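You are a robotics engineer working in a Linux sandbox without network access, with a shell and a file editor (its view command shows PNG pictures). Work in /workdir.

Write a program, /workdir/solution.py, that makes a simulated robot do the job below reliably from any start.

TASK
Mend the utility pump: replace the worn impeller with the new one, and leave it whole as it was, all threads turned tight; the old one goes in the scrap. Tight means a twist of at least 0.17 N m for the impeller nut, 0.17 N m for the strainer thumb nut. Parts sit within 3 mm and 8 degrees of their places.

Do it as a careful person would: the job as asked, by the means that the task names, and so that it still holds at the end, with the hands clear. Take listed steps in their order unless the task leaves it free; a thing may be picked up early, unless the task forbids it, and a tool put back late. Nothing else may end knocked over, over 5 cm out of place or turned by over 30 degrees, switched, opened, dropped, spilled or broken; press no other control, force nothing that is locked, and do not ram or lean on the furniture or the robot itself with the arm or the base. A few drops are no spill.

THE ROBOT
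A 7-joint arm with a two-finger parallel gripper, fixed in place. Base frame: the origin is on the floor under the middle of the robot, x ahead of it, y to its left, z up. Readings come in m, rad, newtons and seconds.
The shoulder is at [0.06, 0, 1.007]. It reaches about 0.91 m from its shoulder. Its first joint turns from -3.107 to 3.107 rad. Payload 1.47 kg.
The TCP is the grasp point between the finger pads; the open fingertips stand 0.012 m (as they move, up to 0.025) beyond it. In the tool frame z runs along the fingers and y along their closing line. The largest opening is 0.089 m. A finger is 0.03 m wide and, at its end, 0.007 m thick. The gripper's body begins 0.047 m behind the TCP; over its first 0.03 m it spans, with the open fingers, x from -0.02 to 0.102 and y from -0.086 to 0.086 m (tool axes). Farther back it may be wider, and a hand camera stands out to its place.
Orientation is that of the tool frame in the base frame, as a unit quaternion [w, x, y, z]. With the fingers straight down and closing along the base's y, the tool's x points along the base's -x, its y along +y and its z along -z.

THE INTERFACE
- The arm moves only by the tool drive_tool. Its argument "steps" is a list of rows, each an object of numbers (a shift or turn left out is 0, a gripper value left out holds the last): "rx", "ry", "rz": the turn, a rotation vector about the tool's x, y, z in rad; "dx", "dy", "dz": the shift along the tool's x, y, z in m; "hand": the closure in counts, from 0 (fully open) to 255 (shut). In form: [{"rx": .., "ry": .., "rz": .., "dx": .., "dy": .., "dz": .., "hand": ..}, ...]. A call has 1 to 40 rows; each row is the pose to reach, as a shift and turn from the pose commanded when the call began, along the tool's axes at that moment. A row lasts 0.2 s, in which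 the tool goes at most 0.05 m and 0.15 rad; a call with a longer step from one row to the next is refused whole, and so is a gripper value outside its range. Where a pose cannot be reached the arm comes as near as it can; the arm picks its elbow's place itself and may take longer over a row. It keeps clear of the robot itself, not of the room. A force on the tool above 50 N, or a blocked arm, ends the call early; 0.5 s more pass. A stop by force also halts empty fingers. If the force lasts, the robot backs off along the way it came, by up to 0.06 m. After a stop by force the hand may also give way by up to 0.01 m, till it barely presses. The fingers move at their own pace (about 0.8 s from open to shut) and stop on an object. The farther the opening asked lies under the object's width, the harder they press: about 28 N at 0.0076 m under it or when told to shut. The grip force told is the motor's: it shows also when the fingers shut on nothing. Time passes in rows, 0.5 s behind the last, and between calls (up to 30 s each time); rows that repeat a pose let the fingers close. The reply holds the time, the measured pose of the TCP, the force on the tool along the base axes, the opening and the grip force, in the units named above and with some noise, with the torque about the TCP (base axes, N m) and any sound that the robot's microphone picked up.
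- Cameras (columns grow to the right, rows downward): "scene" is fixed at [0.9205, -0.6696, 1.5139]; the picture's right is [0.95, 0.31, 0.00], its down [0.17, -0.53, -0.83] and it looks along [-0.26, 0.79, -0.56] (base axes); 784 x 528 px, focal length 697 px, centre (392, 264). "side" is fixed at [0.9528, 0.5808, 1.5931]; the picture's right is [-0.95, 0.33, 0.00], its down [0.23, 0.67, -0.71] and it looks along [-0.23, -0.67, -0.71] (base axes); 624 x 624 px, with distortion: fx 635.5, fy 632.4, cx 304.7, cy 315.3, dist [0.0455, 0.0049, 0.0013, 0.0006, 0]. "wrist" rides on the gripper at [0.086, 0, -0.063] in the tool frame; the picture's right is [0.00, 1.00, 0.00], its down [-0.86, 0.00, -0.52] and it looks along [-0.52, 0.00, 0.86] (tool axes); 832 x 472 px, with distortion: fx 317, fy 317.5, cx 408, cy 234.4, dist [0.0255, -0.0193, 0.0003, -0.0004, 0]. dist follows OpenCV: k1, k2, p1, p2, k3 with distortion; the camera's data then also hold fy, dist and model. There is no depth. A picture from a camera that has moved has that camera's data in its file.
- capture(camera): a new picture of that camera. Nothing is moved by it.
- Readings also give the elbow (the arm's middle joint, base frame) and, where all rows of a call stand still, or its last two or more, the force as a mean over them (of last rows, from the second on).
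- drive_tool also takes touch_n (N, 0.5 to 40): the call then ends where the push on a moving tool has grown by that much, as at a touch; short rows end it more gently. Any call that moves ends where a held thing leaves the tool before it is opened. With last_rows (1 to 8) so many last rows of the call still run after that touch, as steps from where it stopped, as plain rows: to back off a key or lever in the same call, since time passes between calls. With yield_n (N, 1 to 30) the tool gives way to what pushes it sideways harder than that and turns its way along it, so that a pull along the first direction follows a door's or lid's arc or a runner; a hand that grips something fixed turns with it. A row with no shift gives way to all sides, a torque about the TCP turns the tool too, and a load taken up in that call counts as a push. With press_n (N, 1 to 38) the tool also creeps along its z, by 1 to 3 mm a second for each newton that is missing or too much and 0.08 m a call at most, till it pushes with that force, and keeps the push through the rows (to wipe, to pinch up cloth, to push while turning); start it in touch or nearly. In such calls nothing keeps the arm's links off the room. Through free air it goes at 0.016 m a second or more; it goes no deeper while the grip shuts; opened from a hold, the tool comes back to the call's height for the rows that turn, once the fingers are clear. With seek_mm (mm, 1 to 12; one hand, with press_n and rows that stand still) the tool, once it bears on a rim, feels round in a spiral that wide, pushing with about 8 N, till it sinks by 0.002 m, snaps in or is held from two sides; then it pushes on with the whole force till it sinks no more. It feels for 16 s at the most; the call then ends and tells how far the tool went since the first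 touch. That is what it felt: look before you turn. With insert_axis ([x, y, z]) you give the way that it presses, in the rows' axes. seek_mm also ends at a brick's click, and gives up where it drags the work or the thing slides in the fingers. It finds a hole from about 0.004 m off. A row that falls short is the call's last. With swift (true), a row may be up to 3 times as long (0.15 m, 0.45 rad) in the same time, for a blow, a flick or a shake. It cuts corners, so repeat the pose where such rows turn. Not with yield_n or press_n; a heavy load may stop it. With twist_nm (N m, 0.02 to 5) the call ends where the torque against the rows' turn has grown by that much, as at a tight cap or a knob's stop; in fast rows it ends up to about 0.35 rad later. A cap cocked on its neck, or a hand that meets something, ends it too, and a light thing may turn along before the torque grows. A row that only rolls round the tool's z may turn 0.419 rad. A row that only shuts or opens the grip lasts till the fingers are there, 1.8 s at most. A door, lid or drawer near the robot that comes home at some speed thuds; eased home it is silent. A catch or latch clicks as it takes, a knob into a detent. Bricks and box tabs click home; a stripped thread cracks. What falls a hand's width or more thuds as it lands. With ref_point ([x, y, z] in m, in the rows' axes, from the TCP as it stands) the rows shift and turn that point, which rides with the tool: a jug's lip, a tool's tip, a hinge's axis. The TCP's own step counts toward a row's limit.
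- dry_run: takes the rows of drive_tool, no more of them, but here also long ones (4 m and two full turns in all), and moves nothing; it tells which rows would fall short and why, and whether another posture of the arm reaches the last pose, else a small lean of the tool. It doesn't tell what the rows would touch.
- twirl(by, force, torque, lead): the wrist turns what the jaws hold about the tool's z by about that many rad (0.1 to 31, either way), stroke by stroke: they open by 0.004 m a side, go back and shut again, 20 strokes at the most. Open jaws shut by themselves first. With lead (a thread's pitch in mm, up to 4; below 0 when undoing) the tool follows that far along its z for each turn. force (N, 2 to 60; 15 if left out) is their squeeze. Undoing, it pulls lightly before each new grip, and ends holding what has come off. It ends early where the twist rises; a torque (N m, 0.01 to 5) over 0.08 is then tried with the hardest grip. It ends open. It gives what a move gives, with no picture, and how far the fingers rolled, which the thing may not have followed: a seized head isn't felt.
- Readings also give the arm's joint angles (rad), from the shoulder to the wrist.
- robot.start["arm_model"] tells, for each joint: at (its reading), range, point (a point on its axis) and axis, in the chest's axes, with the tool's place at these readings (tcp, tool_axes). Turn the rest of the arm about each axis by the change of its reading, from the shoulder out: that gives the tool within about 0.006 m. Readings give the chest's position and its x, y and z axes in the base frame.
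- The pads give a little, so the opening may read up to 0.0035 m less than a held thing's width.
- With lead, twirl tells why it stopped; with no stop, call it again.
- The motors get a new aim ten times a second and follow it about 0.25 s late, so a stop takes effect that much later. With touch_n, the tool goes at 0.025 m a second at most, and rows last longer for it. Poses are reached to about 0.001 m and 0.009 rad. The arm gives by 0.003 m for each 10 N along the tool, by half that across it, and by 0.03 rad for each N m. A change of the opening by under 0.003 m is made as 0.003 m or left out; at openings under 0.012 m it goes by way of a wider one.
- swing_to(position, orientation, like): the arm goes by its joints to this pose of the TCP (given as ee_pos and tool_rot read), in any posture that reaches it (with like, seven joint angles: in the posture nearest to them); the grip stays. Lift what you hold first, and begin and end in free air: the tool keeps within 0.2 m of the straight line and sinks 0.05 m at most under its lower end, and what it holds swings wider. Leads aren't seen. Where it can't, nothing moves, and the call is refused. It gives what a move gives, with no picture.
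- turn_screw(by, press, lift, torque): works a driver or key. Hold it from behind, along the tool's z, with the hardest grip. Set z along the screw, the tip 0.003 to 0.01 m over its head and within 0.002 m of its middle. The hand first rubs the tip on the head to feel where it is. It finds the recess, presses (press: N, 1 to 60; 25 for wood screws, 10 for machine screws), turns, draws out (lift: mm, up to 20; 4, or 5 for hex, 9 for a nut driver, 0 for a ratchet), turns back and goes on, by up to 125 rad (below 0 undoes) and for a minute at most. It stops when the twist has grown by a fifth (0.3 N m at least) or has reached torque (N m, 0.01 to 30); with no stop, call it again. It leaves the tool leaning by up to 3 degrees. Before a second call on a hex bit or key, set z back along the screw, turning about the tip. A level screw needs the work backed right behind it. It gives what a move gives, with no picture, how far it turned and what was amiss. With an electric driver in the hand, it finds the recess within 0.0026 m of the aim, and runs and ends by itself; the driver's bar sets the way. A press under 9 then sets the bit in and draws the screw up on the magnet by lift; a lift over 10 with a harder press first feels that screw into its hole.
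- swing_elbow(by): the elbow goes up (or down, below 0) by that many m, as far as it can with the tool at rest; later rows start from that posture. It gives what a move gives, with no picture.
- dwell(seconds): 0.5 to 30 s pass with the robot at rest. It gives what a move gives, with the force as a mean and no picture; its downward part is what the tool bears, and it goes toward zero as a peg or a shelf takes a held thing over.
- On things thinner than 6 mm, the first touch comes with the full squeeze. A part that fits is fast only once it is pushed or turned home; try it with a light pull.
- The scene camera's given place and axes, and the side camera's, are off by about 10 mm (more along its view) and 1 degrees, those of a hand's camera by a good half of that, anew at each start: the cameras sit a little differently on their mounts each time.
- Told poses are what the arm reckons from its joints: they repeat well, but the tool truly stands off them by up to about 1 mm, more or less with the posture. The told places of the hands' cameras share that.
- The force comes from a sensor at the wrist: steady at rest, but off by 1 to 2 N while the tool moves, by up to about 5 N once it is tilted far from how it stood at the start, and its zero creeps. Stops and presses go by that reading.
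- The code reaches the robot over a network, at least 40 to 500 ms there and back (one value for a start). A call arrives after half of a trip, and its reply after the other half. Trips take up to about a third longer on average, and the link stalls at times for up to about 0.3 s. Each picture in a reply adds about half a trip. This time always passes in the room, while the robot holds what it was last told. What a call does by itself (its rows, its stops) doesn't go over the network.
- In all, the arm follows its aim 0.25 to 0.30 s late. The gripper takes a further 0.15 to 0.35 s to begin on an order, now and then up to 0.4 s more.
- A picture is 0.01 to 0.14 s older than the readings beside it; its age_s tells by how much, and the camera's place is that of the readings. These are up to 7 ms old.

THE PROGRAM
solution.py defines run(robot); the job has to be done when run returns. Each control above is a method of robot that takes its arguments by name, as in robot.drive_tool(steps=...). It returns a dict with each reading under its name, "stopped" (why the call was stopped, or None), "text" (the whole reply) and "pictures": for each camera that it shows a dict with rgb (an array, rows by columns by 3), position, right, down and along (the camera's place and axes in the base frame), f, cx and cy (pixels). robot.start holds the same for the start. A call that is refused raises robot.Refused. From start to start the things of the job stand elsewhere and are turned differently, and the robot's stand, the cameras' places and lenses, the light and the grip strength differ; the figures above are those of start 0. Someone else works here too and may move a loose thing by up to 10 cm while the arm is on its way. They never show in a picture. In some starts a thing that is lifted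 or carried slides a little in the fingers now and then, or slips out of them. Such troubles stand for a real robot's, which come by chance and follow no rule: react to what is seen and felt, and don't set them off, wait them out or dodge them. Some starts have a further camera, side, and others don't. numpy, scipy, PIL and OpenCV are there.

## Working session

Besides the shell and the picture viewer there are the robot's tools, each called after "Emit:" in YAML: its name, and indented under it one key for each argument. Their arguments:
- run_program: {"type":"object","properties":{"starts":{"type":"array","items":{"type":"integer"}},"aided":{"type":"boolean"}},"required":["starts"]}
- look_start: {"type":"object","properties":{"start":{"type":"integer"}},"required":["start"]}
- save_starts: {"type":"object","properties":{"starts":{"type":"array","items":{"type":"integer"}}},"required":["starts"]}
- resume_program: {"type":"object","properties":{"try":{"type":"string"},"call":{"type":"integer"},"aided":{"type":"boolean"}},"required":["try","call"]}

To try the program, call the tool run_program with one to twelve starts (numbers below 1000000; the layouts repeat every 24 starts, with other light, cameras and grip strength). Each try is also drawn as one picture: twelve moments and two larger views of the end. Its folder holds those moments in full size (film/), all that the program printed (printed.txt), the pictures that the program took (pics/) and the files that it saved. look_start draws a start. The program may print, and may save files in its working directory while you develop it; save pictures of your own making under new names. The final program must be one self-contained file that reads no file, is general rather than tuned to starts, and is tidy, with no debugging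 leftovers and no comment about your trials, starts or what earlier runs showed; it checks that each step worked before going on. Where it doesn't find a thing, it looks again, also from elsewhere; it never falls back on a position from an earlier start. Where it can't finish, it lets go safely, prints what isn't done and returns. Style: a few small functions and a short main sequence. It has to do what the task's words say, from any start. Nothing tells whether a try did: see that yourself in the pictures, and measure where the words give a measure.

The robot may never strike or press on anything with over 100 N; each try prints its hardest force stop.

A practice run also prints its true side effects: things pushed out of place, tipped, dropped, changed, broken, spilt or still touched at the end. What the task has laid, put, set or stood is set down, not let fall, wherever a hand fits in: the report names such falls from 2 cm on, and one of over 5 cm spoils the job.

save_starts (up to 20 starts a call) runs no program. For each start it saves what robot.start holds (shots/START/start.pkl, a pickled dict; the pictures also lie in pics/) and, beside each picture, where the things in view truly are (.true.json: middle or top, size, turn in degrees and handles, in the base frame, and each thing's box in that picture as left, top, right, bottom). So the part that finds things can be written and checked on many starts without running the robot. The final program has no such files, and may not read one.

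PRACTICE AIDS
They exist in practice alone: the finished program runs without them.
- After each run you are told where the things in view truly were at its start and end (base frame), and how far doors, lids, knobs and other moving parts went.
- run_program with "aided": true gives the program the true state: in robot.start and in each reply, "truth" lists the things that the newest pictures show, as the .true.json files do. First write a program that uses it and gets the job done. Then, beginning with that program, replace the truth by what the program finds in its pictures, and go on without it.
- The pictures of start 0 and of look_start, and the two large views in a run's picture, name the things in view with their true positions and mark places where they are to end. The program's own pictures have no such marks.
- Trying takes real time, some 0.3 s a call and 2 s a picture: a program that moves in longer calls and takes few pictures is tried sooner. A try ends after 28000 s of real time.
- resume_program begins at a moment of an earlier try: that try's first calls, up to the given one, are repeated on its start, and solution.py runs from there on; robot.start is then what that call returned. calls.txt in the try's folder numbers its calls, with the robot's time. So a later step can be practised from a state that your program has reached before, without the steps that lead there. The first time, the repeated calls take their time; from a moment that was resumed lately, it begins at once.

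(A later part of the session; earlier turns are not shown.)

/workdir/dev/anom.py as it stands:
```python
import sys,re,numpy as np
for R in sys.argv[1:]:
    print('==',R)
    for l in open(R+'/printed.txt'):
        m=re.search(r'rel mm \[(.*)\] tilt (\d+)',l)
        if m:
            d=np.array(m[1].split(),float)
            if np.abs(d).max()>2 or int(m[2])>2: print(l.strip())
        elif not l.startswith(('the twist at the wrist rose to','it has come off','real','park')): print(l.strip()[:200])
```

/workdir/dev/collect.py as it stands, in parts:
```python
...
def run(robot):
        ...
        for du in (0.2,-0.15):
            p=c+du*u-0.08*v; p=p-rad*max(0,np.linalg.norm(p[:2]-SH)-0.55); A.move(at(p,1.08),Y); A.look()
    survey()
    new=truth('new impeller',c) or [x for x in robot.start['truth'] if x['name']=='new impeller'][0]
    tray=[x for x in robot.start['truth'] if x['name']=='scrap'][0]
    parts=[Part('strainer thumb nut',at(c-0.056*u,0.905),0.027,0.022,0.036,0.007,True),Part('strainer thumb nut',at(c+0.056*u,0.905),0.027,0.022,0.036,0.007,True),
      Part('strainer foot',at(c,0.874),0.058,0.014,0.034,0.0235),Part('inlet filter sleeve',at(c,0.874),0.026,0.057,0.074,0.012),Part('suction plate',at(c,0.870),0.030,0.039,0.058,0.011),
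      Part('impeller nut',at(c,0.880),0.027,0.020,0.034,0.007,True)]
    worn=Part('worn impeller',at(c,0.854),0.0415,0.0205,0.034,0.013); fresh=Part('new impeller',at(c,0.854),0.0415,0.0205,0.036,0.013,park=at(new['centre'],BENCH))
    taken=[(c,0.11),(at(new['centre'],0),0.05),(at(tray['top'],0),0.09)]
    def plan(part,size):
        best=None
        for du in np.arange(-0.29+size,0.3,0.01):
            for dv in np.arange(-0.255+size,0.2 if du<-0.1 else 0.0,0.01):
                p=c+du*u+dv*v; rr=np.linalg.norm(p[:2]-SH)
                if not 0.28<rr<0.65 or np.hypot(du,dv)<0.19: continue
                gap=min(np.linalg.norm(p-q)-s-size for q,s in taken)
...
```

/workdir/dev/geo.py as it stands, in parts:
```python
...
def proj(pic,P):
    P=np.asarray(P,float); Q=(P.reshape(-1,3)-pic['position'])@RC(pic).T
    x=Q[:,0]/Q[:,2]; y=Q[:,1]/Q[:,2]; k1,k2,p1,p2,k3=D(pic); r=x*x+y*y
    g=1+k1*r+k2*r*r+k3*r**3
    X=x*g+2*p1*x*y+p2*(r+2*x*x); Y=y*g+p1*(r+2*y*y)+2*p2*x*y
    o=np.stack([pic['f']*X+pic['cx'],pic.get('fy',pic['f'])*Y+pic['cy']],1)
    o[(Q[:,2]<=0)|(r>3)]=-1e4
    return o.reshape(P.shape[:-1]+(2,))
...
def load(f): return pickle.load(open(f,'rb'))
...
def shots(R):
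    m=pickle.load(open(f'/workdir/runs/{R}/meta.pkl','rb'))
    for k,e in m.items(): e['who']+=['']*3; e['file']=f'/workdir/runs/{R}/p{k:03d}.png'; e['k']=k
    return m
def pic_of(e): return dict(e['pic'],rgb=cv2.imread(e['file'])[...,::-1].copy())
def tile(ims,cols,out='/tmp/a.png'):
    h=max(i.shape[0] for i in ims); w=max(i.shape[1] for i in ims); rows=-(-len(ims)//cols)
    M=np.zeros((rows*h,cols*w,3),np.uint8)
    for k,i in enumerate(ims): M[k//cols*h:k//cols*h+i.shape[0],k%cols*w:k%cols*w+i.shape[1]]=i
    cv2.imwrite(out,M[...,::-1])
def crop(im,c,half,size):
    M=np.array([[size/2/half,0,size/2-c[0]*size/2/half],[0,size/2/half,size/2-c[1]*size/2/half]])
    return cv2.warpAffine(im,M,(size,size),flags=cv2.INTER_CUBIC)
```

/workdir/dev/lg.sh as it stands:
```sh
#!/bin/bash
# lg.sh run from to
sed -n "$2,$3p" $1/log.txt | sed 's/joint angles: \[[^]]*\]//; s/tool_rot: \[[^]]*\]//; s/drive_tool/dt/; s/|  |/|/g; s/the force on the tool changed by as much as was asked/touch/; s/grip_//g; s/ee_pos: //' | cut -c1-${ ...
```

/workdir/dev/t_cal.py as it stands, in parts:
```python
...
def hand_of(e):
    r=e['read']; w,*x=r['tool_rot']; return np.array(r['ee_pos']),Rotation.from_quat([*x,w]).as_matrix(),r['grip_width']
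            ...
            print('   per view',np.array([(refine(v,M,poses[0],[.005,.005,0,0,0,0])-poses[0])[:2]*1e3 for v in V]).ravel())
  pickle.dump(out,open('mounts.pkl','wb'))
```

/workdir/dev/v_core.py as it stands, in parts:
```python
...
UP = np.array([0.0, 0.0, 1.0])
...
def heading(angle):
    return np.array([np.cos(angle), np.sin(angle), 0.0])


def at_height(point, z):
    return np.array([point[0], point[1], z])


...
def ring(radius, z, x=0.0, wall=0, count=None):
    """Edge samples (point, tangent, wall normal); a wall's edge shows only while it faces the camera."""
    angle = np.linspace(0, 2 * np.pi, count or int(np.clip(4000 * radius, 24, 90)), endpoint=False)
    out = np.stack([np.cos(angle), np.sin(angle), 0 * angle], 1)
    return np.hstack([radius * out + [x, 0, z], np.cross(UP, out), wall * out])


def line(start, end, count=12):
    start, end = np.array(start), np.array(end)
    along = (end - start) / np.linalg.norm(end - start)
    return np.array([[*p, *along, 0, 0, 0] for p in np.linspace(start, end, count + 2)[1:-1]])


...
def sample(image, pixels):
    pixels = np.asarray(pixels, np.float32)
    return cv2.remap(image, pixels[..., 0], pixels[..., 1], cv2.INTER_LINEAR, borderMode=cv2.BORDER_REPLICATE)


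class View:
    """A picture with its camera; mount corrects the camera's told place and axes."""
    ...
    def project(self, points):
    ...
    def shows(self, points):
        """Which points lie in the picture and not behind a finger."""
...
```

```bash
cd /workdir/runs; python3 ../dev/anom.py 011_start2 011_start5 011_start16 011_start7 010_start23; grep -il "left the tool" */log.txt */printed.txt; grep -n "left the tool" */printed.txt | cut -c1-300
```

```text
== 011_start2
lifted strainer thumb nut call 32 rel mm [ 1.8  1.  -2.1] tilt 2 yaw -90 w 0.0221 F 24.1
seated suction plate call 218 rel mm [ 0.6 -1.2  2.2] tilt 0 yaw -90 w 0.0387 F 23.8
over inlet filter sleeve call 237 rel mm [ 1.  -0.6 -6.1] tilt 0 yaw -90 w 0.0568 F 23.2
seated inlet filter sleeve call 240 rel mm [ 0.7 -0.4 -6.6] tilt 0 yaw -90 w 0.0568 F 22.9
== 011_start5
MOVED strainer thumb nut
seek 0.0046000000000000485
stopped in row 3: it sank and bears again, or is held from two sides; the commanded pose is now the measured one [-0.00060202 -0.00119798 -0.0004    ]
== 011_start16
carry inlet filter sleeve call 87 rel mm [-0.2  0.  -2.1] tilt 0 yaw -90 w 0.0567 F 27.4
down inlet filter sleeve call 90 rel mm [ 2.8  0.8 -2. ] tilt 0 yaw -90 w 0.0 F 20.7
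MOVED new impeller
== 011_start7
== 010_start23
t0 [0.01, 0.0, 0.08] 0.0209
yaw -1.5 [0.19, -0.06, 0.28] [(-88.0, [0.52, -0.12, 0.887])] []
yaw -2.4 [-0.01, 0.04, 0.3] [(-88.0, [0.52, -0.12, 0.887])] []
yaw -3.3 [0.18, -0.06, 0.24] [(-88.0, [0.52, -0.12, 0.887])] []
yaw -4.1 [0.12, -0.06, 0.28] [(-89.0, [0.52, -0.12, 0.887])] []
yaw -4.9 [0.06, -0.05, 0.31] [(-89.0, [0.52, -0.12, 0.887])] []
yaw -5.7 [-0.06, 0.05, 0.13] [(-89.0, [0.52, -0.12, 0.887])] []
yaw -6.7 [0.17, -0.05, 0.13] [(-90.0, [0.52, -0.12, 0.887])] []
yaw -7.5 [0.03, 0.03, 0.1] [(-90.0, [0.52, -0.12, 0.887])] []
yaw -8.6 [0.12, -0.05, 0.12] [(-90.0, [0.52, -0.12, 0.887])] []
-- insert suction plate yaw 0.1 tilt 0.58 t: 1008.5 | ee_pos: [0.5219, -0.1193, 0.9492] | force: [-0.1, -0.2, -1.2] | torque: [0.04, 0.01, 0.01] | grip_width: 0.0389 | grip_force: 27.6 | stopped in ro
[(-90.0, [0.523, -0.12, 0.93])]
-- seek yaw -0.0 tilt 0.16 t: 1016.7 | ee_pos: [0.5199, -0.1184, 0.9007] | force: [-0.3, -0.2, -0.2] | torque: [0.01, -0.04, 0.0] | grip_width: 0.0389 | grip_force: 27.6 | the tool went since the firs
[(-90.0, [0.52, -0.119, 0.881])]
-- insert inlet filter sleeve yaw 0.3 tilt 0.32 t: 1036.5 | ee_pos: [0.5204, -0.1202, 0.8958] | force: [0.6, -0.1, -0.4] | torque: [0.02, 0.1, 0.01] | grip_width: 0.0569 | grip_force: 26.7
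[(-90.0, [0.52, -0.121, 0.891])]
-- insert strainer foot yaw 0.1 tilt 0.00 t: 1057.7 | ee_pos: [0.5203, -0.1222, 0.9285] | force: [0.2, -0.6, 0.0] | torque: [0.1, 0.03, 0.01] | grip_width: 0.0 | grip_force: 22.6
[(-89.0, [0.53, 0.058, 0.763])]
-- insert strainer thumb nut yaw -0.0 tilt 0.26 t: 1076.5 | ee_pos: [0.5221, -0.0643, 0.944] | force: [-0.3, -0.1, 0.0] | torque: [0.06, 0.07, 0.01] | grip_width: 0.0221 | grip_force: 27.6 | stopped i
[(-90.0, [0.522, -0.065, 0.924]), (-90.0, [0.362, 0.08, 0.747])]
-- seek yaw -0.1 tilt 0.36 t: 1079.9 | ee_pos: [0.5205, -0.0638, 0.9377] | force: [0.5, -0.1, -0.6] | torque: [0.09, 0.01, 0.01] | grip_width: 0.0221 | grip_force: 28.4 | the tool went since the first
[(-90.0, [0.52, -0.064, 0.918]), (-90.0, [0.362, 0.08, 0.747])]
-- twirl yaw -160.5 tilt 0.36 t: 1144.8 | ee_pos: [0.52, -0.0637, 0.9352] | force: [0.0, -0.6, 0.1] | torque: [0.09, 0.01, 0.0] | grip_width: 0.0343 | grip_force: 0.1 | fingers rolled: 18.5 | strokes:
[(-70.0, [0.52, -0.064, 0.915]), (-90.0, [0.362, 0.08, 0.747])]
-- twirl yaw -160.2 tilt 0.62 t: 1207.5 | ee_pos: [0.5197, -0.0634, 0.9333] | force: [-0.3, -0.6, -0.1] | torque: [0.09, -0.03, 0.01] | grip_width: 0.0343 | grip_force: 0.1 | fingers rolled: 15.708 | 
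[(110.0, [0.52, -0.064, 0.912]), (-90.0, [0.362, 0.08, 0.747])]
-- twirl yaw -3.7 tilt 0.47 t: 1241.5 | ee_pos: [0.5198, -0.0636, 0.9326] | force: [-0.1, -0.4, -0.3] | torque: [0.05, 0.0, 0.01] | grip_width: 0.0343 | grip_force: 0.1 | fingers rolled: 3.194 | strok
[(-91.0, [0.52, -0.064, 0.912]), (-90.0, [0.362, 0.08, 0.747])]
t0 [0.04, 0.02, 0.06] 0.0223
yaw -3.9 [0.06, -0.01, 0.42] [(-91.0, [0.52, -0.064, 0.912]), (-90.0, [0.362, 0.08, 0.747])] []
yaw -4.8 [0.07, -0.02, 0.4] [(-91.0, [0.52, -0.064, 0.912]), (-90.0, [0.362, 0.08, 0.747])] []
yaw -5.7 [0.06, 0.02, 0.4] [(-91.0, [0.52, -0.064, 0.912]), (-90.0, [0.362, 0.08, 0.747])] []
yaw -6.7 [0.04, 0.01, 0.36] [(-91.0, [0.52, -0.064, 0.912]), (-90.0, [0.362, 0.08, 0.747])] []
yaw -7.3 [0.04, -0.03, 0.35] [(-91.0, [0.52, -0.064, 0.912]), (-90.0, [0.362, 0.08, 0.747])] []
yaw -8.3 [0.0, -0.01, 0.31] [(-91.0, [0.52, -0.064, 0.912]), (-90.0, [0.362, 0.08, 0.747])] []
yaw -8.9 [0.03, -0.02, 0.32] [(-91.0, [0.52, -0.064, 0.912]), (-90.0, [0.362, 0.08, 0.747])] []
yaw -10.0 [0.09, 0.0, 0.31] [(-91.0, [0.52, -0.064, 0.912]), (-90.0, [0.362, 0.08, 0.747])] []
yaw -11.0 [0.1, -0.05, 0.33] [(-91.0, [0.52, -0.064, 0.912]), (-90.0, [0.362, 0.08, 0.747])] []
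011_start16/log.txt
```

```bash
cd /workdir; python3 - <<'E'
import pickle,json,glob,numpy as np
from scipy.spatial.transform import Rotation
np.set_printoptions(precision=3,suppress=True,linewidth=200)
for s in range(24):
    S=pickle.load(open(f'shots/{s}/start.pkl','rb')); w,*x=S['tool_rot']; R=Rotation.from_quat([*x,w]).as_matrix()
    p=S['pictures']['wrist']; sc=S['pictures']['scene']
    T=json.load(open(glob.glob(f'shots/{s}/pics/*scene*.true.json')[0]))
    T=T if isinstance(T,list) else T.get('things',T)
    t=[t for t in T if t['name']=='strainer foot'][0]
    print(s,list(S['pictures']),np.array(S['ee_pos']),np.array(S['tool_rot']),R.T@(p['position']-S['ee_pos']),p['rgb'].shape,p['f'],'scene',sc['position'],sc['rgb'].shape,round(sc['f']),'pump',t['centre'],t['yaw'])
E
```

```text
0 ['scene', 'wrist', 'side'] [ 0.356 -0.094  1.189] [0. 0. 1. 0.] [ 0.084  0.001 -0.063] (472, 832, 3) 317.0 scene [ 0.92  -0.67   1.514] (528, 784, 3) 697 pump [0.629, 0.247, 0.897] -45.0
1 ['scene', 'wrist', 'side'] [ 0.321 -0.36   1.179] [-0.001  0.     1.     0.001] [ 0.088 -0.001 -0.063] (472, 832, 3) 317.0 scene [0.39  0.309 1.395] (528, 784, 3) 716 pump [0.52, -0.22, 0.897] -90.0
2 ['scene', 'wrist', 'side'] [0.377 0.107 1.184] [0.    0.001 1.    0.   ] [ 0.087  0.002 -0.063] (472, 832, 3) 317.0 scene [-0.032 -0.694  1.655] (528, 784, 3) 696 pump [0.47, -0.12, 0.897] -90.0
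3 ['scene', 'wrist', 'side'] [0.168 0.382 1.167] [0. 0. 1. 0.] [ 0.085  0.001 -0.063] (472, 832, 3) 317.0 scene [ 0.6   -0.413  1.959] (528, 784, 3) 725 pump [0.559, 0.389, 0.897] -45.0
4 ['scene', 'wrist', 'side'] [0.377 0.104 1.139] [0.001 0.    1.    0.   ] [ 0.087  0.001 -0.063] (472, 832, 3) 317.0 scene [ 0.583 -0.611  1.465] (528, 784, 3) 725 pump [0.559, 0.318, 0.897] -45.0
5 ['scene', 'wrist', 'side'] [ 0.449 -0.126  1.155] [0. 0. 1. 0.] [ 0.086 -0.002 -0.063] (472, 832, 3) 317.0 scene [-0.578  0.317  1.167] (528, 784, 3) 725 pump [0.594, 0.354, 0.897] -45.0
6 ['scene', 'wrist', 'side'] [ 0.389 -0.049  1.179] [ 0.    -0.001  1.    -0.001] [ 0.088 -0.001 -0.063] (472, 832, 3) 317.0 scene [ 0.132 -1.072  1.419] (528, 784, 3) 673 pump [0.47, -0.12, 0.897] -90.0
7 ['scene', 'wrist', 'side'] [0.391 0.011 1.102] [ 0.001  0.     1.    -0.001] [ 0.085  0.001 -0.063] (472, 832, 3) 317.0 scene [ 0.066 -0.824  1.471] (528, 784, 3) 706 pump [0.52, -0.07, 0.897] -90.0
8 ['scene', 'wrist', 'side'] [0.24  0.378 1.137] [0. 0. 1. 0.] [ 0.085  0.001 -0.063] (472, 832, 3) 317.0 scene [ 0.682 -0.377  1.608] (528, 784, 3) 660 pump [0.453, 0.354, 0.897] -45.0
9 ['scene', 'wrist', 'side'] [0.391 0.011 1.124] [ 0.001 -0.001  1.    -0.001] [ 0.085  0.001 -0.063] (472, 832, 3) 317.0 scene [-0.099  0.388  1.505] (528, 784, 3) 697 pump [0.488, 0.318, 0.897] -45.0
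10 ['scene', 'wrist', 'side'] [0.293 0.358 1.183] [ 0.    -0.001  1.     0.   ] [ 0.085  0.001 -0.063] (472, 832, 3) 317.0 scene [ 0.744 -0.615  1.932] (528, 784, 3) 725 pump [0.594, 0.283, 0.897] -45.0
11 ['scene', 'wrist', 'side'] [0.169 0.335 1.152] [0. 0. 1. 0.] [ 0.087  0.001 -0.063] (472, 832, 3) 317.0 scene [ 0.678 -0.318  1.717] (528, 784, 3) 725 pump [0.488, 0.389, 0.897] -45.0
12 ['scene', 'wrist', 'side'] [0.332 0.419 1.121] [0. 0. 1. 0.] [ 0.086  0.002 -0.063] (472, 832, 3) 317.0 scene [ 0.742 -0.561  1.685] (528, 784, 3) 725 pump [0.559, 0.247, 0.897] -45.0
13 ['scene', 'wrist', 'side'] [ 0.375 -0.271  1.153] [0.    0.001 1.    0.   ] [ 0.085  0.    -0.063] (472, 832, 3) 317.0 scene [-0.052 -0.783  1.444] (528, 784, 3) 725 pump [0.47, -0.12, 0.897] -90.0
14 ['scene', 'wrist', 'side'] [0.345 0.289 1.172] [ 0.     0.     1.    -0.001] [ 0.085  0.001 -0.063] (472, 832, 3) 317.0 scene [ 0.624 -0.308  1.65 ] (528, 784, 3) 619 pump [0.488, 0.389, 0.897] -45.0
15 ['scene', 'wrist', 'side'] [ 0.318 -0.036  1.199] [0. 0. 1. 0.] [ 0.084 -0.001 -0.062] (472, 832, 3) 317.0 scene [ 0.591 -0.318  1.645] (528, 784, 3) 725 pump [0.488, 0.389, 0.897] -45.0
16 ['scene', 'wrist', 'side'] [-0.083  0.429  1.187] [ 0.     0.001  1.    -0.001] [ 0.088  0.001 -0.063] (472, 832, 3) 317.0 scene [0.833 0.162 1.705] (528, 784, 3) 640 pump [0.17, 0.52, 0.897] 0.0
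17 ['scene', 'wrist', 'side'] [ 0.387 -0.06   1.165] [0.    0.    1.    0.001] [ 0.084 -0.    -0.063] (472, 832, 3) 317.0 scene [ 0.132 -0.849  1.628] (528, 784, 3) 725 pump [0.47, -0.22, 0.897] -90.0
18 ['scene', 'wrist', 'side'] [0.318 0.337 1.2  ] [0. 0. 1. 0.] [ 0.085 -0.001 -0.063] (472, 832, 3) 317.0 scene [0.694 0.027 1.594] (528, 784, 3) 725 pump [0.17, 0.52, 0.897] 0.0
19 ['scene', 'wrist', 'side'] [0.265 0.409 1.106] [0. 0. 1. 0.] [ 0.085 -0.001 -0.063] (472, 832, 3) 317.0 scene [-0.766  0.289  1.193] (528, 784, 3) 725 pump [0.488, 0.318, 0.897] -45.0
20 ['scene', 'wrist', 'side'] [0.395 0.144 1.13 ] [0. 0. 1. 0.] [ 0.085 -0.001 -0.063] (472, 832, 3) 317.0 scene [-0.226  0.09   1.407] (528, 784, 3) 725 pump [0.488, 0.318, 0.897] -45.0
21 ['scene', 'wrist', 'side'] [0.408 0.256 1.194] [0.    0.001 1.    0.   ] [ 0.088  0.    -0.063] (472, 832, 3) 317.0 scene [ 0.741 -0.477  1.58 ] (528, 784, 3) 672 pump [0.559, 0.247, 0.897] -45.0
22 ['scene', 'wrist', 'side'] [0.183 0.37  1.163] [0. 0. 1. 0.] [ 0.087 -0.    -0.062] (472, 832, 3) 317.0 scene [ 0.614 -0.281  1.722] (528, 784, 3) 725 pump [0.523, 0.354, 0.897] -45.0
23 ['scene', 'wrist', 'side'] [0.319 0.029 1.198] [ 0.    -0.001  1.     0.   ] [ 0.088  0.    -0.063] (472, 832, 3) 317.0 scene [ 0.101 -0.849  1.595] (528, 784, 3) 725 pump [0.52, -0.12, 0.897] -90.0
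```

```bash
cd /workdir/runs; ../dev/lg.sh 011_start16 78 94 420; echo; ../dev/lg.sh 011_start2 222 244 300; echo; ../dev/lg.sh 011_start2 26 31 700; ../dev/lg.sh 011_start2 191 199 700
```

```text
78 dt [inlet filter sleeve] move<remove  :: t: 487.1 | [0.1705, 0.52, 0.9697] | force: [-0.4, 0.0, -0.5] | torque: [0.0, -0.06, 0.0] | width: 0.0724 | force: 0.0 | 
79 capture [inlet filter sleeve] look<remove {'camera': 'wrist'} :: 
80 dt [inlet filter sleeve] move<remove  :: t: 488.8 | [0.1691, 0.52, 0.9212] | force: [-0.6, 0.1, -0.1] | torque: [-0.01, -0.08, -0.01] | width: 0.0724 | force: 0.1 | 
81 dt [inlet filter sleeve] move<remove {'touch_n': 4} :: t: 490.6 | [0.1705, 0.5193, 0.899] | force: [-0.2, 0.0, -0.5] | torque: [0.0, -0.03, 0.0] | width: 0.0724 | force: 0.2 | 
82 dt [inlet filter sleeve] grip<remove  :: t: 492.8 | [0.1705, 0.5198, 0.8995] | force: [-0.4, 0.3, -0.4] | torque: [-0.04, -0.06, -0.01] | width: 0.0567 | force: 27.6 | 
83 capture [inlet filter sleeve] look<rel<remove {'camera': 'wrist'} :: 
84 dt [inlet filter sleeve] move<remove  :: t: 495.1 | [0.1699, 0.5198, 0.9613] | force: [-0.3, 0.0, -0.5] | torque: [0.0, -0.04, 0.0] | width: 0.0567 | force: 27.8 | 
85 capture [inlet filter sleeve] look<rel<remove {'camera': 'wrist'} :: 
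86 dt [inlet filter sleeve] move<put  :: t: 497.7 | [0.0199, 0.6442, 0.9589] | force: [-0.7, -0.2, -0.6] | torque: [0.02, -0.11, 0.0] | width: 0.0567 | force: 27.4 | 
87 capture [inlet filter sleeve] look<rel<put {'camera': 'wrist'} :: 
88 dt [inlet filter sleeve] move<lower<put  :: t: 500.0 | [0.0198, 0.645, 0.8646] | force: [-0.3, 0.0, -0.4] | torque: [-0.01, -0.04, 0.0] | width: 0.0 | force: 20.6 | heard: thud | stopped in row 3: the held thing left the tool; the commanded pose is now the measured one
89 dt [inlet filter sleeve] move<lower<put {'touch_n': 3} :: t: 505.3 | [0.0202, 0.6452, 0.764] | force: [-0.6, 0.0, 0.5] | torque: [-0.02, -0.06, 0.0] | width: 0.0 | force: 20.7 | stopped in row 3: touch
90 capture [inlet filter sleeve] look<rel<put {'camera': 'wrist'} :: 
91 dt [inlet filter sleeve] grip<put  :: t: 509.2 | [0.0204, 0.6458, 0.765] | force: [0.3, -0.2, 3.0] | torque: [-0.04, 0.05, 0.02] | width: 0.0843 | force: 1.4 | 
92 dt [inlet filter sleeve] move<put  :: t: 510.4 | [0.0197, 0.6453, 0.824] | force: [-0.4, -0.1, -0.2] | torque: [0.02, -0.07, 0.0] | width: 0.0728 | force: 0.1 | 
93 capture [inlet filter sleeve] look<put {'camera': 'wrist'} :: 
94 dt [inlet filter sleeve] move<put  :: t: 512.7 | [0.0195, 0.6452, 0.9703] | force: [-0.1, 0.0, -0.6] | torque: [-0.01, -0.01, 0.0] | width: 0.0731 | force: 0.0 | 

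222 capture [suction plate] look<fit {'camera': 'wrist'} :: 
223 dt [inlet filter sleeve] move<take<fit  :: t: 986.5 | [0.3248, 0.1001, 0.9595] | force: [0.8, -0.2, 0.3] | torque: [0.01, 0.14, -0.02] | width: 0.0872 | force: 0.0 | 
224 capture [inlet filter sleeve] look<take<fit {'camera': 'wrist'} :: 
225 dt [inlet filter sleeve] move<take<fit  :: t: 987.5 | [0.3253, 0.0998, 0.9597] | force: [0.7, -0.2, 0.3] | torque: [0.02, 0.13, -0.02] | width: 0.0872 | force: 0.0 | 
226 dt [inlet filter sleeve] move<take<fit  :: t: 988.9 | [0.3242, 0.0994, 0.8365] | force: [0.9, -0.2, 0.1] | torque: [0.02, 0.15, -0.02] | width: 0.0723 | force: 0.0 | 
227 capture [inlet filter sleeve] look<take<fit {'camera': 'wrist'} :: 
228 dt [inlet filter sleeve] move<take<fit  :: t: 989.9 | [0.3248, 0.1006, 0.836] | force: [0.7, 0.0, 0.8] | torque: [0.0, 0.1, -0.01] | width: 0.0723 | force: 0.0 | 
229 dt [inlet filter sleeve] move<take<fit  :: t: 990.9 | [0.3254, 0.0995, 0.7915] | force: [0.7, -0.1, 0.2] | torque: [0.0, 0.13, -0.01] | width: 0.0723 | force: 0.1 | 
230 capture [inlet filter sleeve] look<take<fit {'camera': 'wrist'} :: 
231 dt [inlet filter sleeve] move<take<fit {'touch_n': 4} :: t: 992.7 | [0.3251, 0.1001, 0.7662] | force: [0.7, -0.2, 0.3] | torque: [0.03, 0.12, -0.01] | width: 0.0723 | force: 0.1 | 
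232 dt [inlet filter sleeve] grip<take<fit  :: t: 994.6 | [0.325, 0.1001, 0.7663] | force: [0.6, -0.3, 0.4] | torque: [0.03, 0.1, -0.01] | width: 0.0568 | force: 23.3 | 
233 capture [inlet filter sleeve] look<rel<take<fit {'camera': 'wrist'} :: 
234 dt [inlet filter sleeve] move<take<fit  :: t: 996.4 | [0.3243, 0.1006, 0.961] | force: [0.6, 0.1, 0.5] | torque: [-0.01, 0.1, -0.01] | width: 0.0568 | force: 23.7 | 
235 capture [inlet filter sleeve] look<rel<take<fit {'camera': 'wrist'} :: 
236 dt [inlet filter sleeve] move<fit  :: t: 999.3 | [0.47, -0.1186, 0.9599] | force: [0.5, -0.1, 0.2] | torque: [0.0, 0.1, -0.01] | width: 0.0568 | force: 23.2 | 
237 capture [inlet filter sleeve] look<rel<fit {'camera': 'wrist'} :: 
238 dt [inlet filter sleeve] move<fit  :: t: 1001.0 | [0.4694, -0.1218, 0.9595] | force: [0.6, -0.2, 0.2] | torque: [0.01, 0.1, -0.02] | width: 0.0568 | force: 23.0 | 
239 dt [inlet filter sleeve] move<fit {'touch_n': 4} :: t: 1004.6 | [0.4693, -0.1214, 0.8964] | force: [0.3, 0.2, 1.0] | torque: [0.0, 0.09, -0.03] | width: 0.0568 | force: 22.9 | stopped in row 2: touch
240 capture [inlet filter sleeve] look<rel<fit {'camera': 'wrist'} :: 
241 dt [inlet filter sleeve] grip<fit  :: t: 1005.9 | [0.4685, -0.1207, 0.8963] | force: [0.5, -0.2, 0.4] | torque: [0.01, 0.1, -0.01] | width: 0.0733 | force: 0.0 | 
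242 dt [inlet filter sleeve] move<fit  :: t: 1006.9 | [0.4687, -0.1209, 0.9692] | force: [0.3, -0.1, 0.0] | torque: [-0.01, 0.07, -0.02] | width: 0.0728 | force: 0.0 | 
243 dt [inlet filter sleeve] move<fit  :: t: 1007.7 | [0.469, -0.1207, 0.9698] | force: [0.5, -0.1, 0.4] | torque: [-0.01, 0.09, -0.02] | width: 0.0733 | force: 0.0 | 
244 capture [inlet filter sleeve] look<fit {'camera': 'wrist'} :: 

26 dt [strainer thumb nut] move<remove  :: t: 33.8 | [0.4702, -0.0639, 0.9519] | force: [0.0, 0.0, 0.1] | torque: [0.0, 0.0, 0.0] | width: 0.0352 | force: 0.0 | 
27 dt [strainer thumb nut] move<remove {'touch_n': 4} :: t: 35.2 | [0.4703, -0.0636, 0.9321] | force: [0.0, 0.1, 0.1] | torque: [-0.02, 0.0, 0.0] | width: 0.0352 | force: 0.0 | 
28 twirl [strainer thumb nut] remove {'by': -31, 'lead': -1.0, 'force': 25} :: t: 108.3 | [0.4702, -0.0647, 0.934] | force: [0.0, 0.0, 0.1] | torque: [0.0, 0.0, 0.0] | width: 0.0344 | force: 0.1 | fingers rolled: -15.202 | strokes: 7
29 twirl [strainer thumb nut] remove {'by': -31, 'lead': -1.0, 'force': 25} :: t: 182.8 | [0.4702, -0.0646, 0.9359] | force: [0.1, 0.2, 0.3] | torque: [-0.04, 0.01, 0.01] | width: 0.0344 | force: 0.0 | fingers rolled: -15.708 | strokes: 6
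30 twirl [strainer thumb nut] remove {'by': -31, 'lead': -1.0, 'force': 25} :: t: 227.7 | [0.4714, -0.0649, 0.9413] | force: [0.2, 0.0, -0.3] | torque: [0.0, 0.03, 0.01] | width: 0.0221 | force: 24.0 | fingers rolled: -9.425 | strokes: 4 | stopped: it has come off its thread and is still held
31 dt [strainer thumb nut] move<remove  :: t: 228.7 | [0.4711, -0.0648, 0.9629] | force: [0.2, 0.1, -0.3] | torque: [-0.03, 0.02, 0.01] | width: 0.0221 | force: 24.1 | 
191 capture [impeller nut] look<rel<fit {'camera': 'wrist'} :: 
192 dt [impeller nut] move<fit  :: t: 798.1 | [0.4689, -0.1212, 0.9618] | force: [0.3, 0.0, 0.0] | torque: [0.0, 0.06, -0.02] | width: 0.0203 | force: 24.0 | 
193 dt [impeller nut] move<fit {'touch_n': 4} :: t: 801.0 | [0.4695, -0.1206, 0.914] | force: [0.3, -0.2, 0.8] | torque: [0.0, 0.03, -0.02] | width: 0.0203 | force: 24.0 | stopped in row 2: touch
194 capture [impeller nut] look<rel<fit {'camera': 'wrist'} :: 
195 twirl [impeller nut] fit {'by': 31, 'lead': 1.0, 'force': 25, 'torque': 0.25} :: t: 864.9 | [0.4696, -0.1204, 0.9101] | force: [0.4, -0.2, 0.2] | torque: [0.03, 0.07, -0.02] | width: 0.0317 | force: 0.0 | fingers rolled: 18.675 | strokes: 7
196 twirl [impeller nut] fit {'by': 31, 'lead': 1.0, 'force': 25, 'torque': 0.25} :: t: 926.9 | [0.4699, -0.1205, 0.9069] | force: [0.4, -0.3, 0.4] | torque: [0.04, 0.08, -0.02] | width: 0.0317 | force: 0.1 | fingers rolled: 15.708 | strokes: 6
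197 twirl [impeller nut] fit {'by': 31, 'lead': 1.0, 'force': 25, 'torque': 0.25} :: t: 960.9 | [0.4704, -0.1205, 0.9058] | force: [0.5, -0.2, 0.4] | torque: [0.02, 0.09, -0.01] | width: 0.0317 | force: 0.1 | fingers rolled: 3.194 | strokes: 4 | stopped: the twist at the wrist rose to the torque asked for
198 dt [impeller nut] move<fit  :: t: 962.0 | [0.4699, -0.1206, 0.9707] | force: [0.6, -0.2, 0.3] | torque: [0.01, 0.11, -0.02] | width: 0.0312 | force: 0.1 | 
199 dt [impeller nut] move<fit  :: t: 962.8 | [0.47, -0.1207, 0.9705] | force: [0.6, -0.2, 0.3] | torque: [0.02, 0.12, -0.02] | width: 0.0317 | force: 0.1 | 
```

```bash
cd /workdir/dev; cat > /tmp/t.py <<'E'
import sys,json; sys.path.insert(0,'/workdir/dev')
from geo import *
ims=[]
for s in range(24):
    S=load(f'/workdir/shots/{s}/start.pkl')
    T=json.load(open(glob.glob(f'/workdir/shots/{s}/pics/*scene*.true.json')[0])); T=T if isinstance(T,list) else T.get('things',T)
    t=[t for t in T if t['name']=='strainer foot'][0]; c=np.array(t['centre'])-[0,0,.06]
    for cam in ('scene','side'):
        p=S['pictures'][cam]; d=np.linalg.norm(c-p['position'])
        ims.append(crop(p['rgb'],proj(p,c),p['f']*0.2/d,230))
tile(ims,8)
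E
python3 /tmp/t.py
```

```text
(no output)
```

View /tmp/a.png

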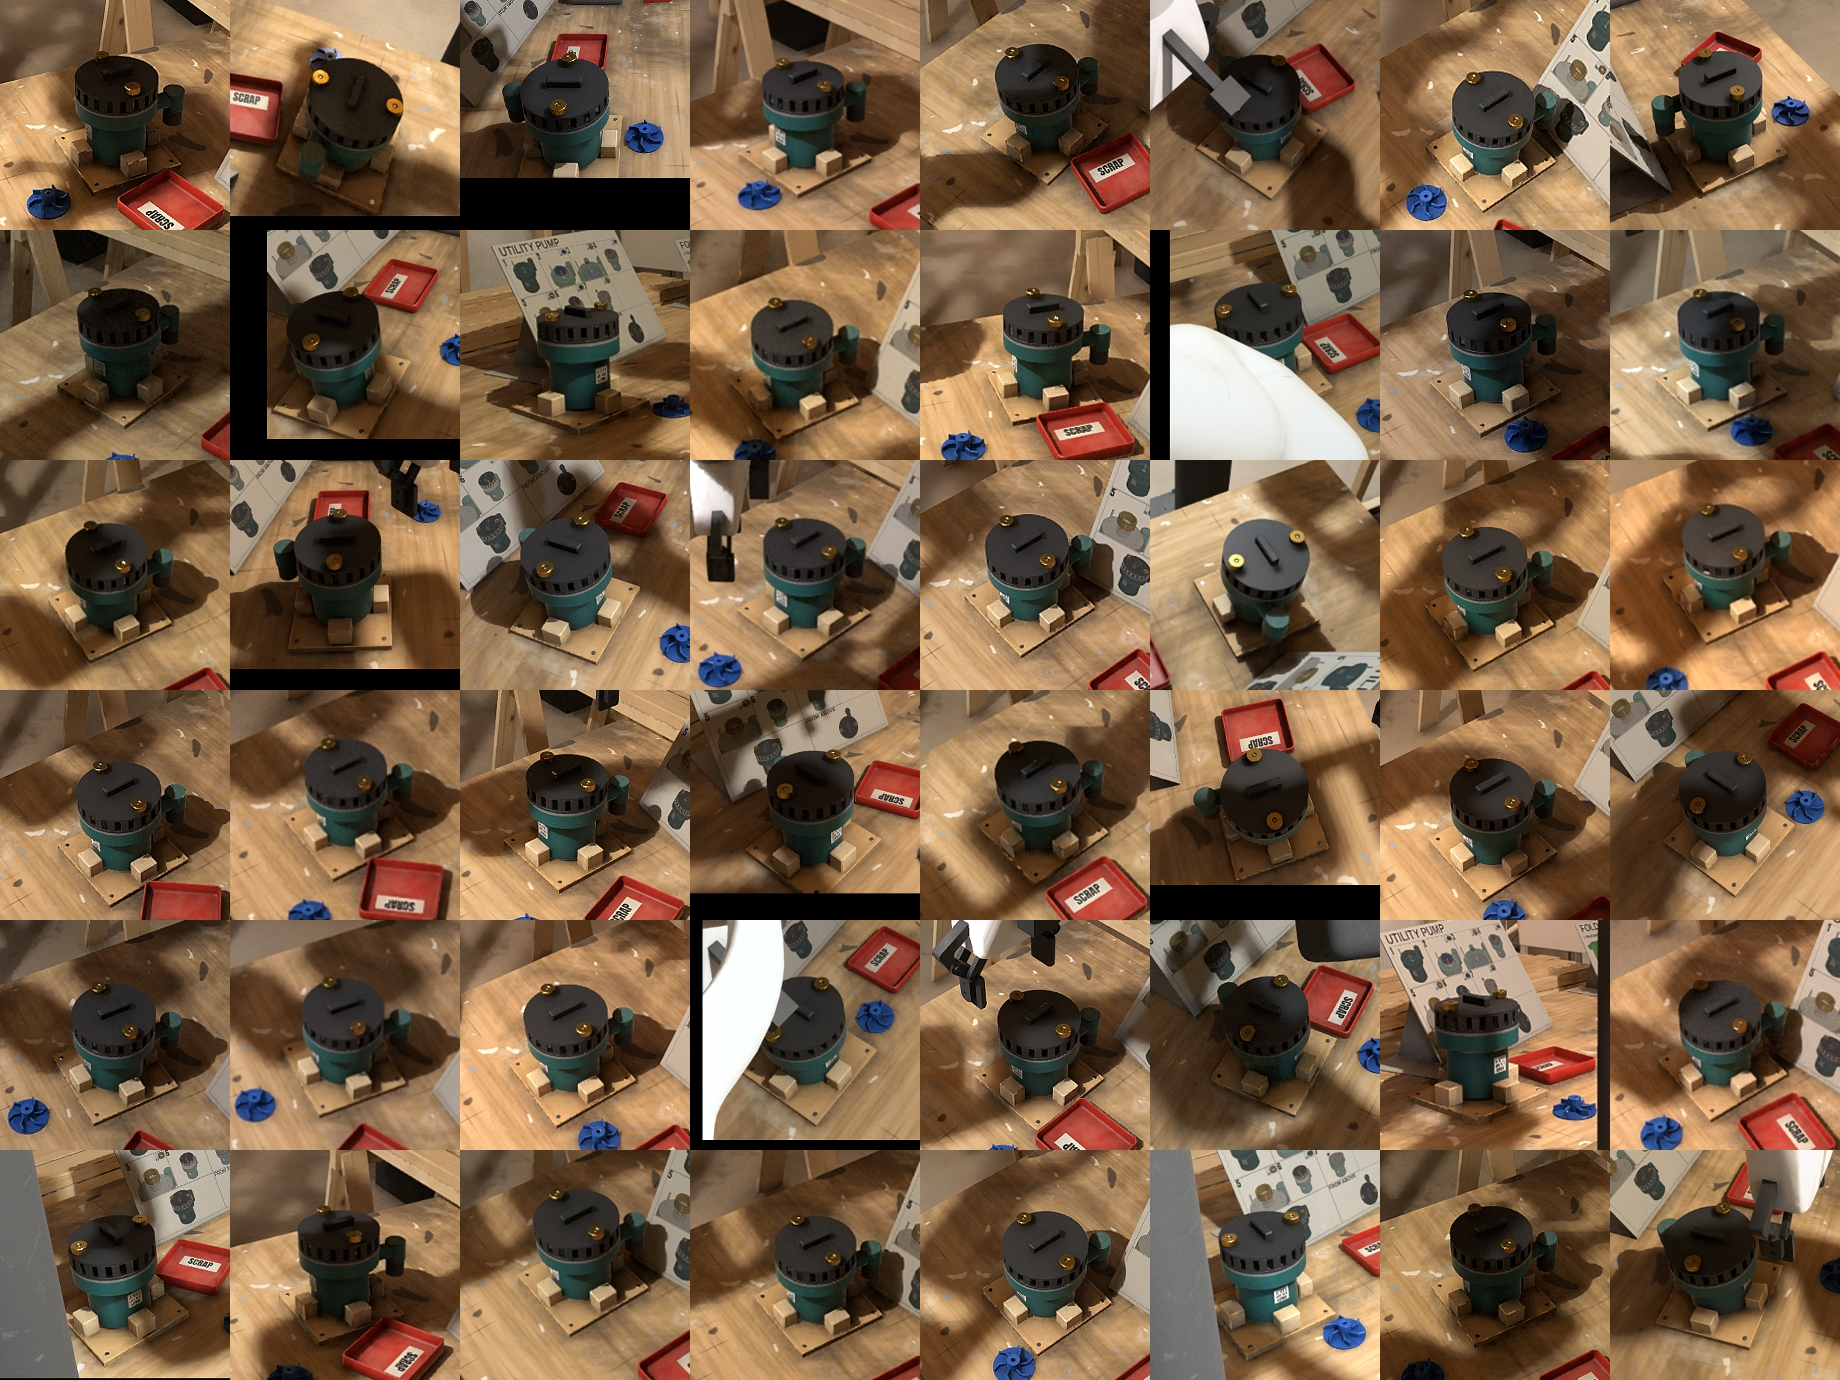

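```bash
cd /workdir/dev; cat > /tmp/t.py <<'E'
import sys,json; sys.path.insert(0,'/workdir/dev')
from geo import *
np.set_printoptions(precision=3,suppress=True,linewidth=200)
S=load('/workdir/shots/0/start.pkl'); am=S['arm_model']; print(am.keys() if isinstance(am,dict) else type(am)); print(am)
for s in range(24):
    T=sum([(lambda T:T if isinstance(T,list) else T.get('things',T))(json.load(open(f))) for f in glob.glob(f'/workdir/shots/{s}/pics/*.true.json')],[])
    g=lambda n:[t for t in T if t['name']==n][0]
    c=np.array(g('strainer foot')['centre']); a=np.radians(g('strainer foot')['yaw']); R=np.array([[np.cos(a),np.sin(a)],[-np.sin(a),np.cos(a)]])
    n=np.array(g('new impeller')['centre']); t=np.array(g('scrap')['top']); r=lambda p:np.hypot(p[0]-.06,p[1])
    print(s,'pump r %.2f az-Y %.0f'%(r(c),np.degrees(np.arctan2(c[1],c[0]-.06)-a-np.pi/2)),'new',R@(n-c)[:2],'r %.2f'%r(n),'tray',R@(t-c)[:2],'r %.3f'%r(t),g('scrap').get('yaw'),sorted({t['name'] for t in T}-{'strainer foot','new impeller','scrap','strainer thumb nut','suction plate'}))
print(g('scrap'))
E
python3 /tmp/t.py
```

```text
dict_keys(['at', 'range', 'point', 'axis', 'slides', 'tcp', 'tool_axes'])
{'at': [-1.46102, -0.7011, 0.63024, 1.81514, 0.4126, 1.89735, 2.32897], 'range': [[-3.05433, 3.05433], [-2.02458, 2.05949], [-3.05433, 3.05433], [-0.05236, 3.15905], [-3.05433, 3.05433], [-1.65806, 3.10669], [-3.05433, 3.05433]], 'point': [[0.06, 0.0, 0.0], [0.06, 0.0, 0.0], [0.0393, 0.1879, 0.2239], [0.0736, 0.1591, 0.2512], [0.3035, -0.0386, 0.4284], [0.3035, -0.0386, 0.4284], [0.3557, -0.0939, 0.3313]], 'axis': [[0.0, 0.0, 1.0], [0.994, 0.1096, 0.0], [-0.0707, 0.6412, 0.7641], [0.7537, 0.5361, -0.3802], [0.6511, -0.6879, 0.3208], [0.7264, 0.6873, -0.0005], [-0.0004, -0.0003, -1.0]], 'slides': [False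, False, False, False, False, False, False], 'tcp': [0.3557, -0.0939, 0.1816], 'tool_axes': [[-1.0, 0.0003, 0.0004], [0.0003, 1.0, -0.0003], [-0.0004, -0.0003, -1.0]]}
0 pump r 0.62 az-Y -22 new [ 0.069 -0.156] r 0.51 tray [0.175 0.008] r 0.711 149.0 []
1 pump r 0.51 az-Y -26 new [ 0.037 -0.129] r 0.42 tray [0.27 0.02] r 0.686 -90.0 []
2 pump r 0.43 az-Y -16 new [ 0.233 -0.145] r 0.44 tray [0.167 0.008] r 0.507 -21.0 []
3 pump r 0.63 az-Y -7 new [ 0.007 -0.151] r 0.48 tray [ 0.199 -0.107] r 0.590 -109.0 []
4 pump r 0.59 az-Y -12 new [ 0.146 -0.158] r 0.50 tray [0.27 0.02] r 0.718 -45.0 []
5 pump r 0.64 az-Y -11 new [ 0.093 -0.132] r 0.54 tray [ 0.255 -0.169] r 0.597 80.0 ['inlet filter sleeve']
6 pump r 0.43 az-Y -16 new [ 0.117 -0.177] r 0.33 tray [0.157 0.016] r 0.508 -1.0 []
7 pump r 0.47 az-Y -9 new [ 0.128 -0.023] r 0.48 tray [0.27 0.02] r 0.588 -90.0 []
8 pump r 0.53 az-Y -3 new [ 0.275 -0.166] r 0.47 tray [0.27 0.02] r 0.624 -45.0 []
9 pump r 0.53 az-Y -8 new [ 0.006 -0.198] r 0.34 tray [0.27 0.02] r 0.649 -45.0 []
10 pump r 0.60 az-Y -17 new [ 0.286 -0.156] r 0.63 tray [0.27 0.02] r 0.747 -45.0 []
11 pump r 0.58 az-Y -3 new [ 0.125 -0.182] r 0.42 tray [0.27 0.02] r 0.668 -45.0 []
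12 pump r 0.56 az-Y -19 new [ 0.128 -0.159] r 0.48 tray [ 0.175 -0.004] r 0.632 -177.0 []
13 pump r 0.43 az-Y -16 new [ 0.123 -0.18 ] r 0.33 tray [ 0.208 -0.027] r 0.504 18.0 ['scrap tray']
14 pump r 0.58 az-Y -3 new [ 0.369 -0.076] r 0.64 tray [ 0.177 -0.029] r 0.586 40.0 []
15 pump r 0.58 az-Y -3 new [ 0.132 -0.075] r 0.53 tray [0.27 0.02] r 0.668 -45.0 []
16 pump r 0.53 az-Y -12 new [ 0.012 -0.175] r 0.37 tray [ 0.221 -0.048] r 0.576 -151.0 []
17 pump r 0.47 az-Y -28 new [ 0.144 -0.037] r 0.52 tray [0.27 0.02] r 0.652 -90.0 []
18 pump r 0.53 az-Y -12 new [ 0.086 -0.167] r 0.40 tray [ 0.157 -0.043] r 0.547 -179.0 []
19 pump r 0.53 az-Y -8 new [ 0.054 -0.166] r 0.38 tray [ 0.189 -0.001] r 0.590 -51.0 ['inlet filter sleeve']
20 pump r 0.53 az-Y -8 new [ 0.143 -0.163] r 0.43 tray [0.173 0.007] r 0.590 -108.0 ['scrap tray']
21 pump r 0.56 az-Y -19 new [ 0.22  -0.118] r 0.57 tray [0.269 0.021] r 0.708 -45.0 []
22 pump r 0.58 az-Y -8 new [ 0.075 -0.127] r 0.48 tray [0.27 0.02] r 0.691 -45.0 []
23 pump r 0.48 az-Y -15 new [ 0.097 -0.189] r 0.35 tray [0.27 0.02] r 0.618 -90.0 []
{'name': 'scrap', 'top': [0.54, -0.39, 0.744], 'size': [0.12, 0.11], 'yaw': -90.0}
```

```bash
cd /workdir/dev; cat > t_col.py <<'E'
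from t_cal import *
import json
from PIL import Image, ImageDraw
mounts=pickle.load(open('mounts.pkl','rb'))
SK={'strainer thumb nut':ring(.008,.0137),'impeller nut':ring(.0075,.0137),'inlet filter sleeve':ring(.026,.024),'suction plate':ring(.045,.004),'strainer foot':ring(.042,.031),'new impeller':ring(.024,.004),'worn impeller':ring(.024,.004)}
H={'strainer thumb nut':.007,'impeller nut':.007,'inlet filter sleeve':.012,'suction plate':.011,'strainer foot':.0235,'new impeller':.013,'worn impeller':.013}
D={k:[] for k in list(SK)+['wood','tray','teal']}
for R in mounts:
    for e in shots(R).values():
        if e['who'][1] not in('take','put','survey',''): continue
        v=View(pic_of(e),mounts[R],hand_of(e)); T=cv2.GaussianBlur(v.tones,(0,0),1.0)
        for t in e['truth']:
            if t['name'] in SK and t['centre'][2]<0.8:
                P=SK[t['name']][:,:3]+t['centre']-H[t['name']]*UP
                if v.shows(P).all() and np.linalg.norm(P[0]-v.eye)<0.33:
                    D[t['name']].append(sample(T,v.project(P)[None])[0])
                    if t['name']==e['part']:
                        P=ring(.05 if 'nut' in t['name'] else .09,0)[:,:3]+at_height(t['centre'],.74); P=P[v.shows(P)]
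                        D['wood'].append(sample(T,v.project(P)[None])[0])
            if t['name']=='scrap' and e['who'][1]=='survey':
                a=np.radians(t['yaw']); P=np.array([t['top']+x*heading(a)+y*heading(a+np.pi/2) for x in np.linspace(-.05,.05,9) for y in (-.045,.045)]); P=P[v.shows(P)]
                if len(P): D['tray'].append(sample(T,v.project(P)[None])[0])
for s in range(24):
    S=load(f'/workdir/shots/{s}/start.pkl'); T=json.load(open(glob.glob(f'/workdir/shots/{s}/pics/*scene*.true.json')[0])); T=T if isinstance(T,list) else T.get('things',T)
    c=np.array([t for t in T if t['name']=='strainer foot'][0]['centre'])
    v=View(S['pictures']['scene']); a=np.arctan2(*(v.eye-c)[1::-1]); P=np.array([at_height(c,z)+r*heading(a+d) for z,r in((.85,.068),(.81,.05)) for d in np.linspace(-.5,.5,5)])
    D['teal'].append(sample(cv2.GaussianBlur(v.tones,(0,0),1.0),v.project(P)[None])[0])
ims=[]
for k,L in D.items():
    im=np.full((360,360,3),255,np.uint8)
    for g in np.arange(-1.5,1.6,.5):
        q=int(180+g*100); cv2.line(im,(q,0),(q,359),(200,200,200) if g else (90,90,90)); cv2.line(im,(0,q),(359,q),(200,200,200) if g else (90,90,90))
    A=np.vstack(L)
    for t in A: cv2.circle(im,(int(180+100*(t[0]-t[1])),int(180-100*(t[2]-t[1]))),1,tuple(int(x) for x in np.minimum(np.exp(t)-10,230)),-1)
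    cv2.putText(im,k,(5,15),0,.5,(0,0,0)); ims.append(im)
    M=np.array([np.median(np.stack([x[:,0]-x[:,1],x[:,2]-x[:,1],x[:,1]],1),0) for x in L]); print(k,len(L),'medians pct 0,5,50,95,100\n',np.percentile(M,[0,5,50,95,100],axis=0).T)
tile(ims,5)
E
python3 t_col.py
```

```text
strainer thumb nut 83 medians pct 0,5,50,95,100
 [[-0.04 -0.    0.31  0.47  0.5 ]
 [-1.32 -1.13 -0.8  -0.   -0.  ]
 [ 3.64  3.95  4.71  5.58  5.58]]
impeller nut 24 medians pct 0,5,50,95,100
 [[-0.03 -0.03  0.07  0.27  0.29]
 [-0.39 -0.38 -0.07  0.02  0.03]
 [ 3.89  3.95  4.75  5.12  5.56]]
inlet filter sleeve 23 medians pct 0,5,50,95,100
 [[ 0.11  0.18  0.3   0.41  0.42]
 [-1.46 -1.42 -1.14 -0.92 -0.85]
 [ 4.06  4.08  4.26  5.22  5.26]]
suction plate 16 medians pct 0,5,50,95,100
 [[-0.05  0.04  0.16  0.2   0.2 ]
 [-0.3  -0.29 -0.19 -0.06  0.05]
 [ 3.95  4.    4.17  4.85  5.04]]
strainer foot 12 medians pct 0,5,50,95,100
 [[-0.06  0.    0.11  0.17  0.18]
 [-0.21 -0.21 -0.16 -0.02  0.05]
 [ 3.46  3.47  3.63  4.68  4.84]]
new impeller 22 medians pct 0,5,50,95,100
 [[-0.62 -0.56 -0.38 -0.08 -0.07]
 [ 0.2   0.22  0.49  0.61  0.65]
 [ 3.26  3.42  4.32  4.97  5.  ]]
worn impeller 8 medians pct 0,5,50,95,100
 [[ 0.28  0.29  0.34  0.51  0.53]
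 [-0.42 -0.4  -0.29 -0.23 -0.21]
 [ 3.2   3.34  4.35  4.58  4.6 ]]
wood 112 medians pct 0,5,50,95,100
 [[ 0.12  0.14  0.21  0.35  0.4 ]
 [-0.58 -0.51 -0.32 -0.24 -0.22]
 [ 3.94  4.04  4.77  5.32  5.4 ]]
tray 8 medians pct 0,5,50,95,100
 [[ 0.07  0.25  0.75  0.94  0.97]
 [-0.27 -0.26 -0.18 -0.07 -0.04]
 [ 3.13  3.3   4.35  4.61  4.65]]
teal 24 medians pct 0,5,50,95,100
 [[-0.45 -0.45 -0.25  0.01  0.05]
 [-0.31 -0.29 -0.13 -0.05 -0.03]
 [ 3.38  3.47  4.08  4.39  4.5 ]]
```

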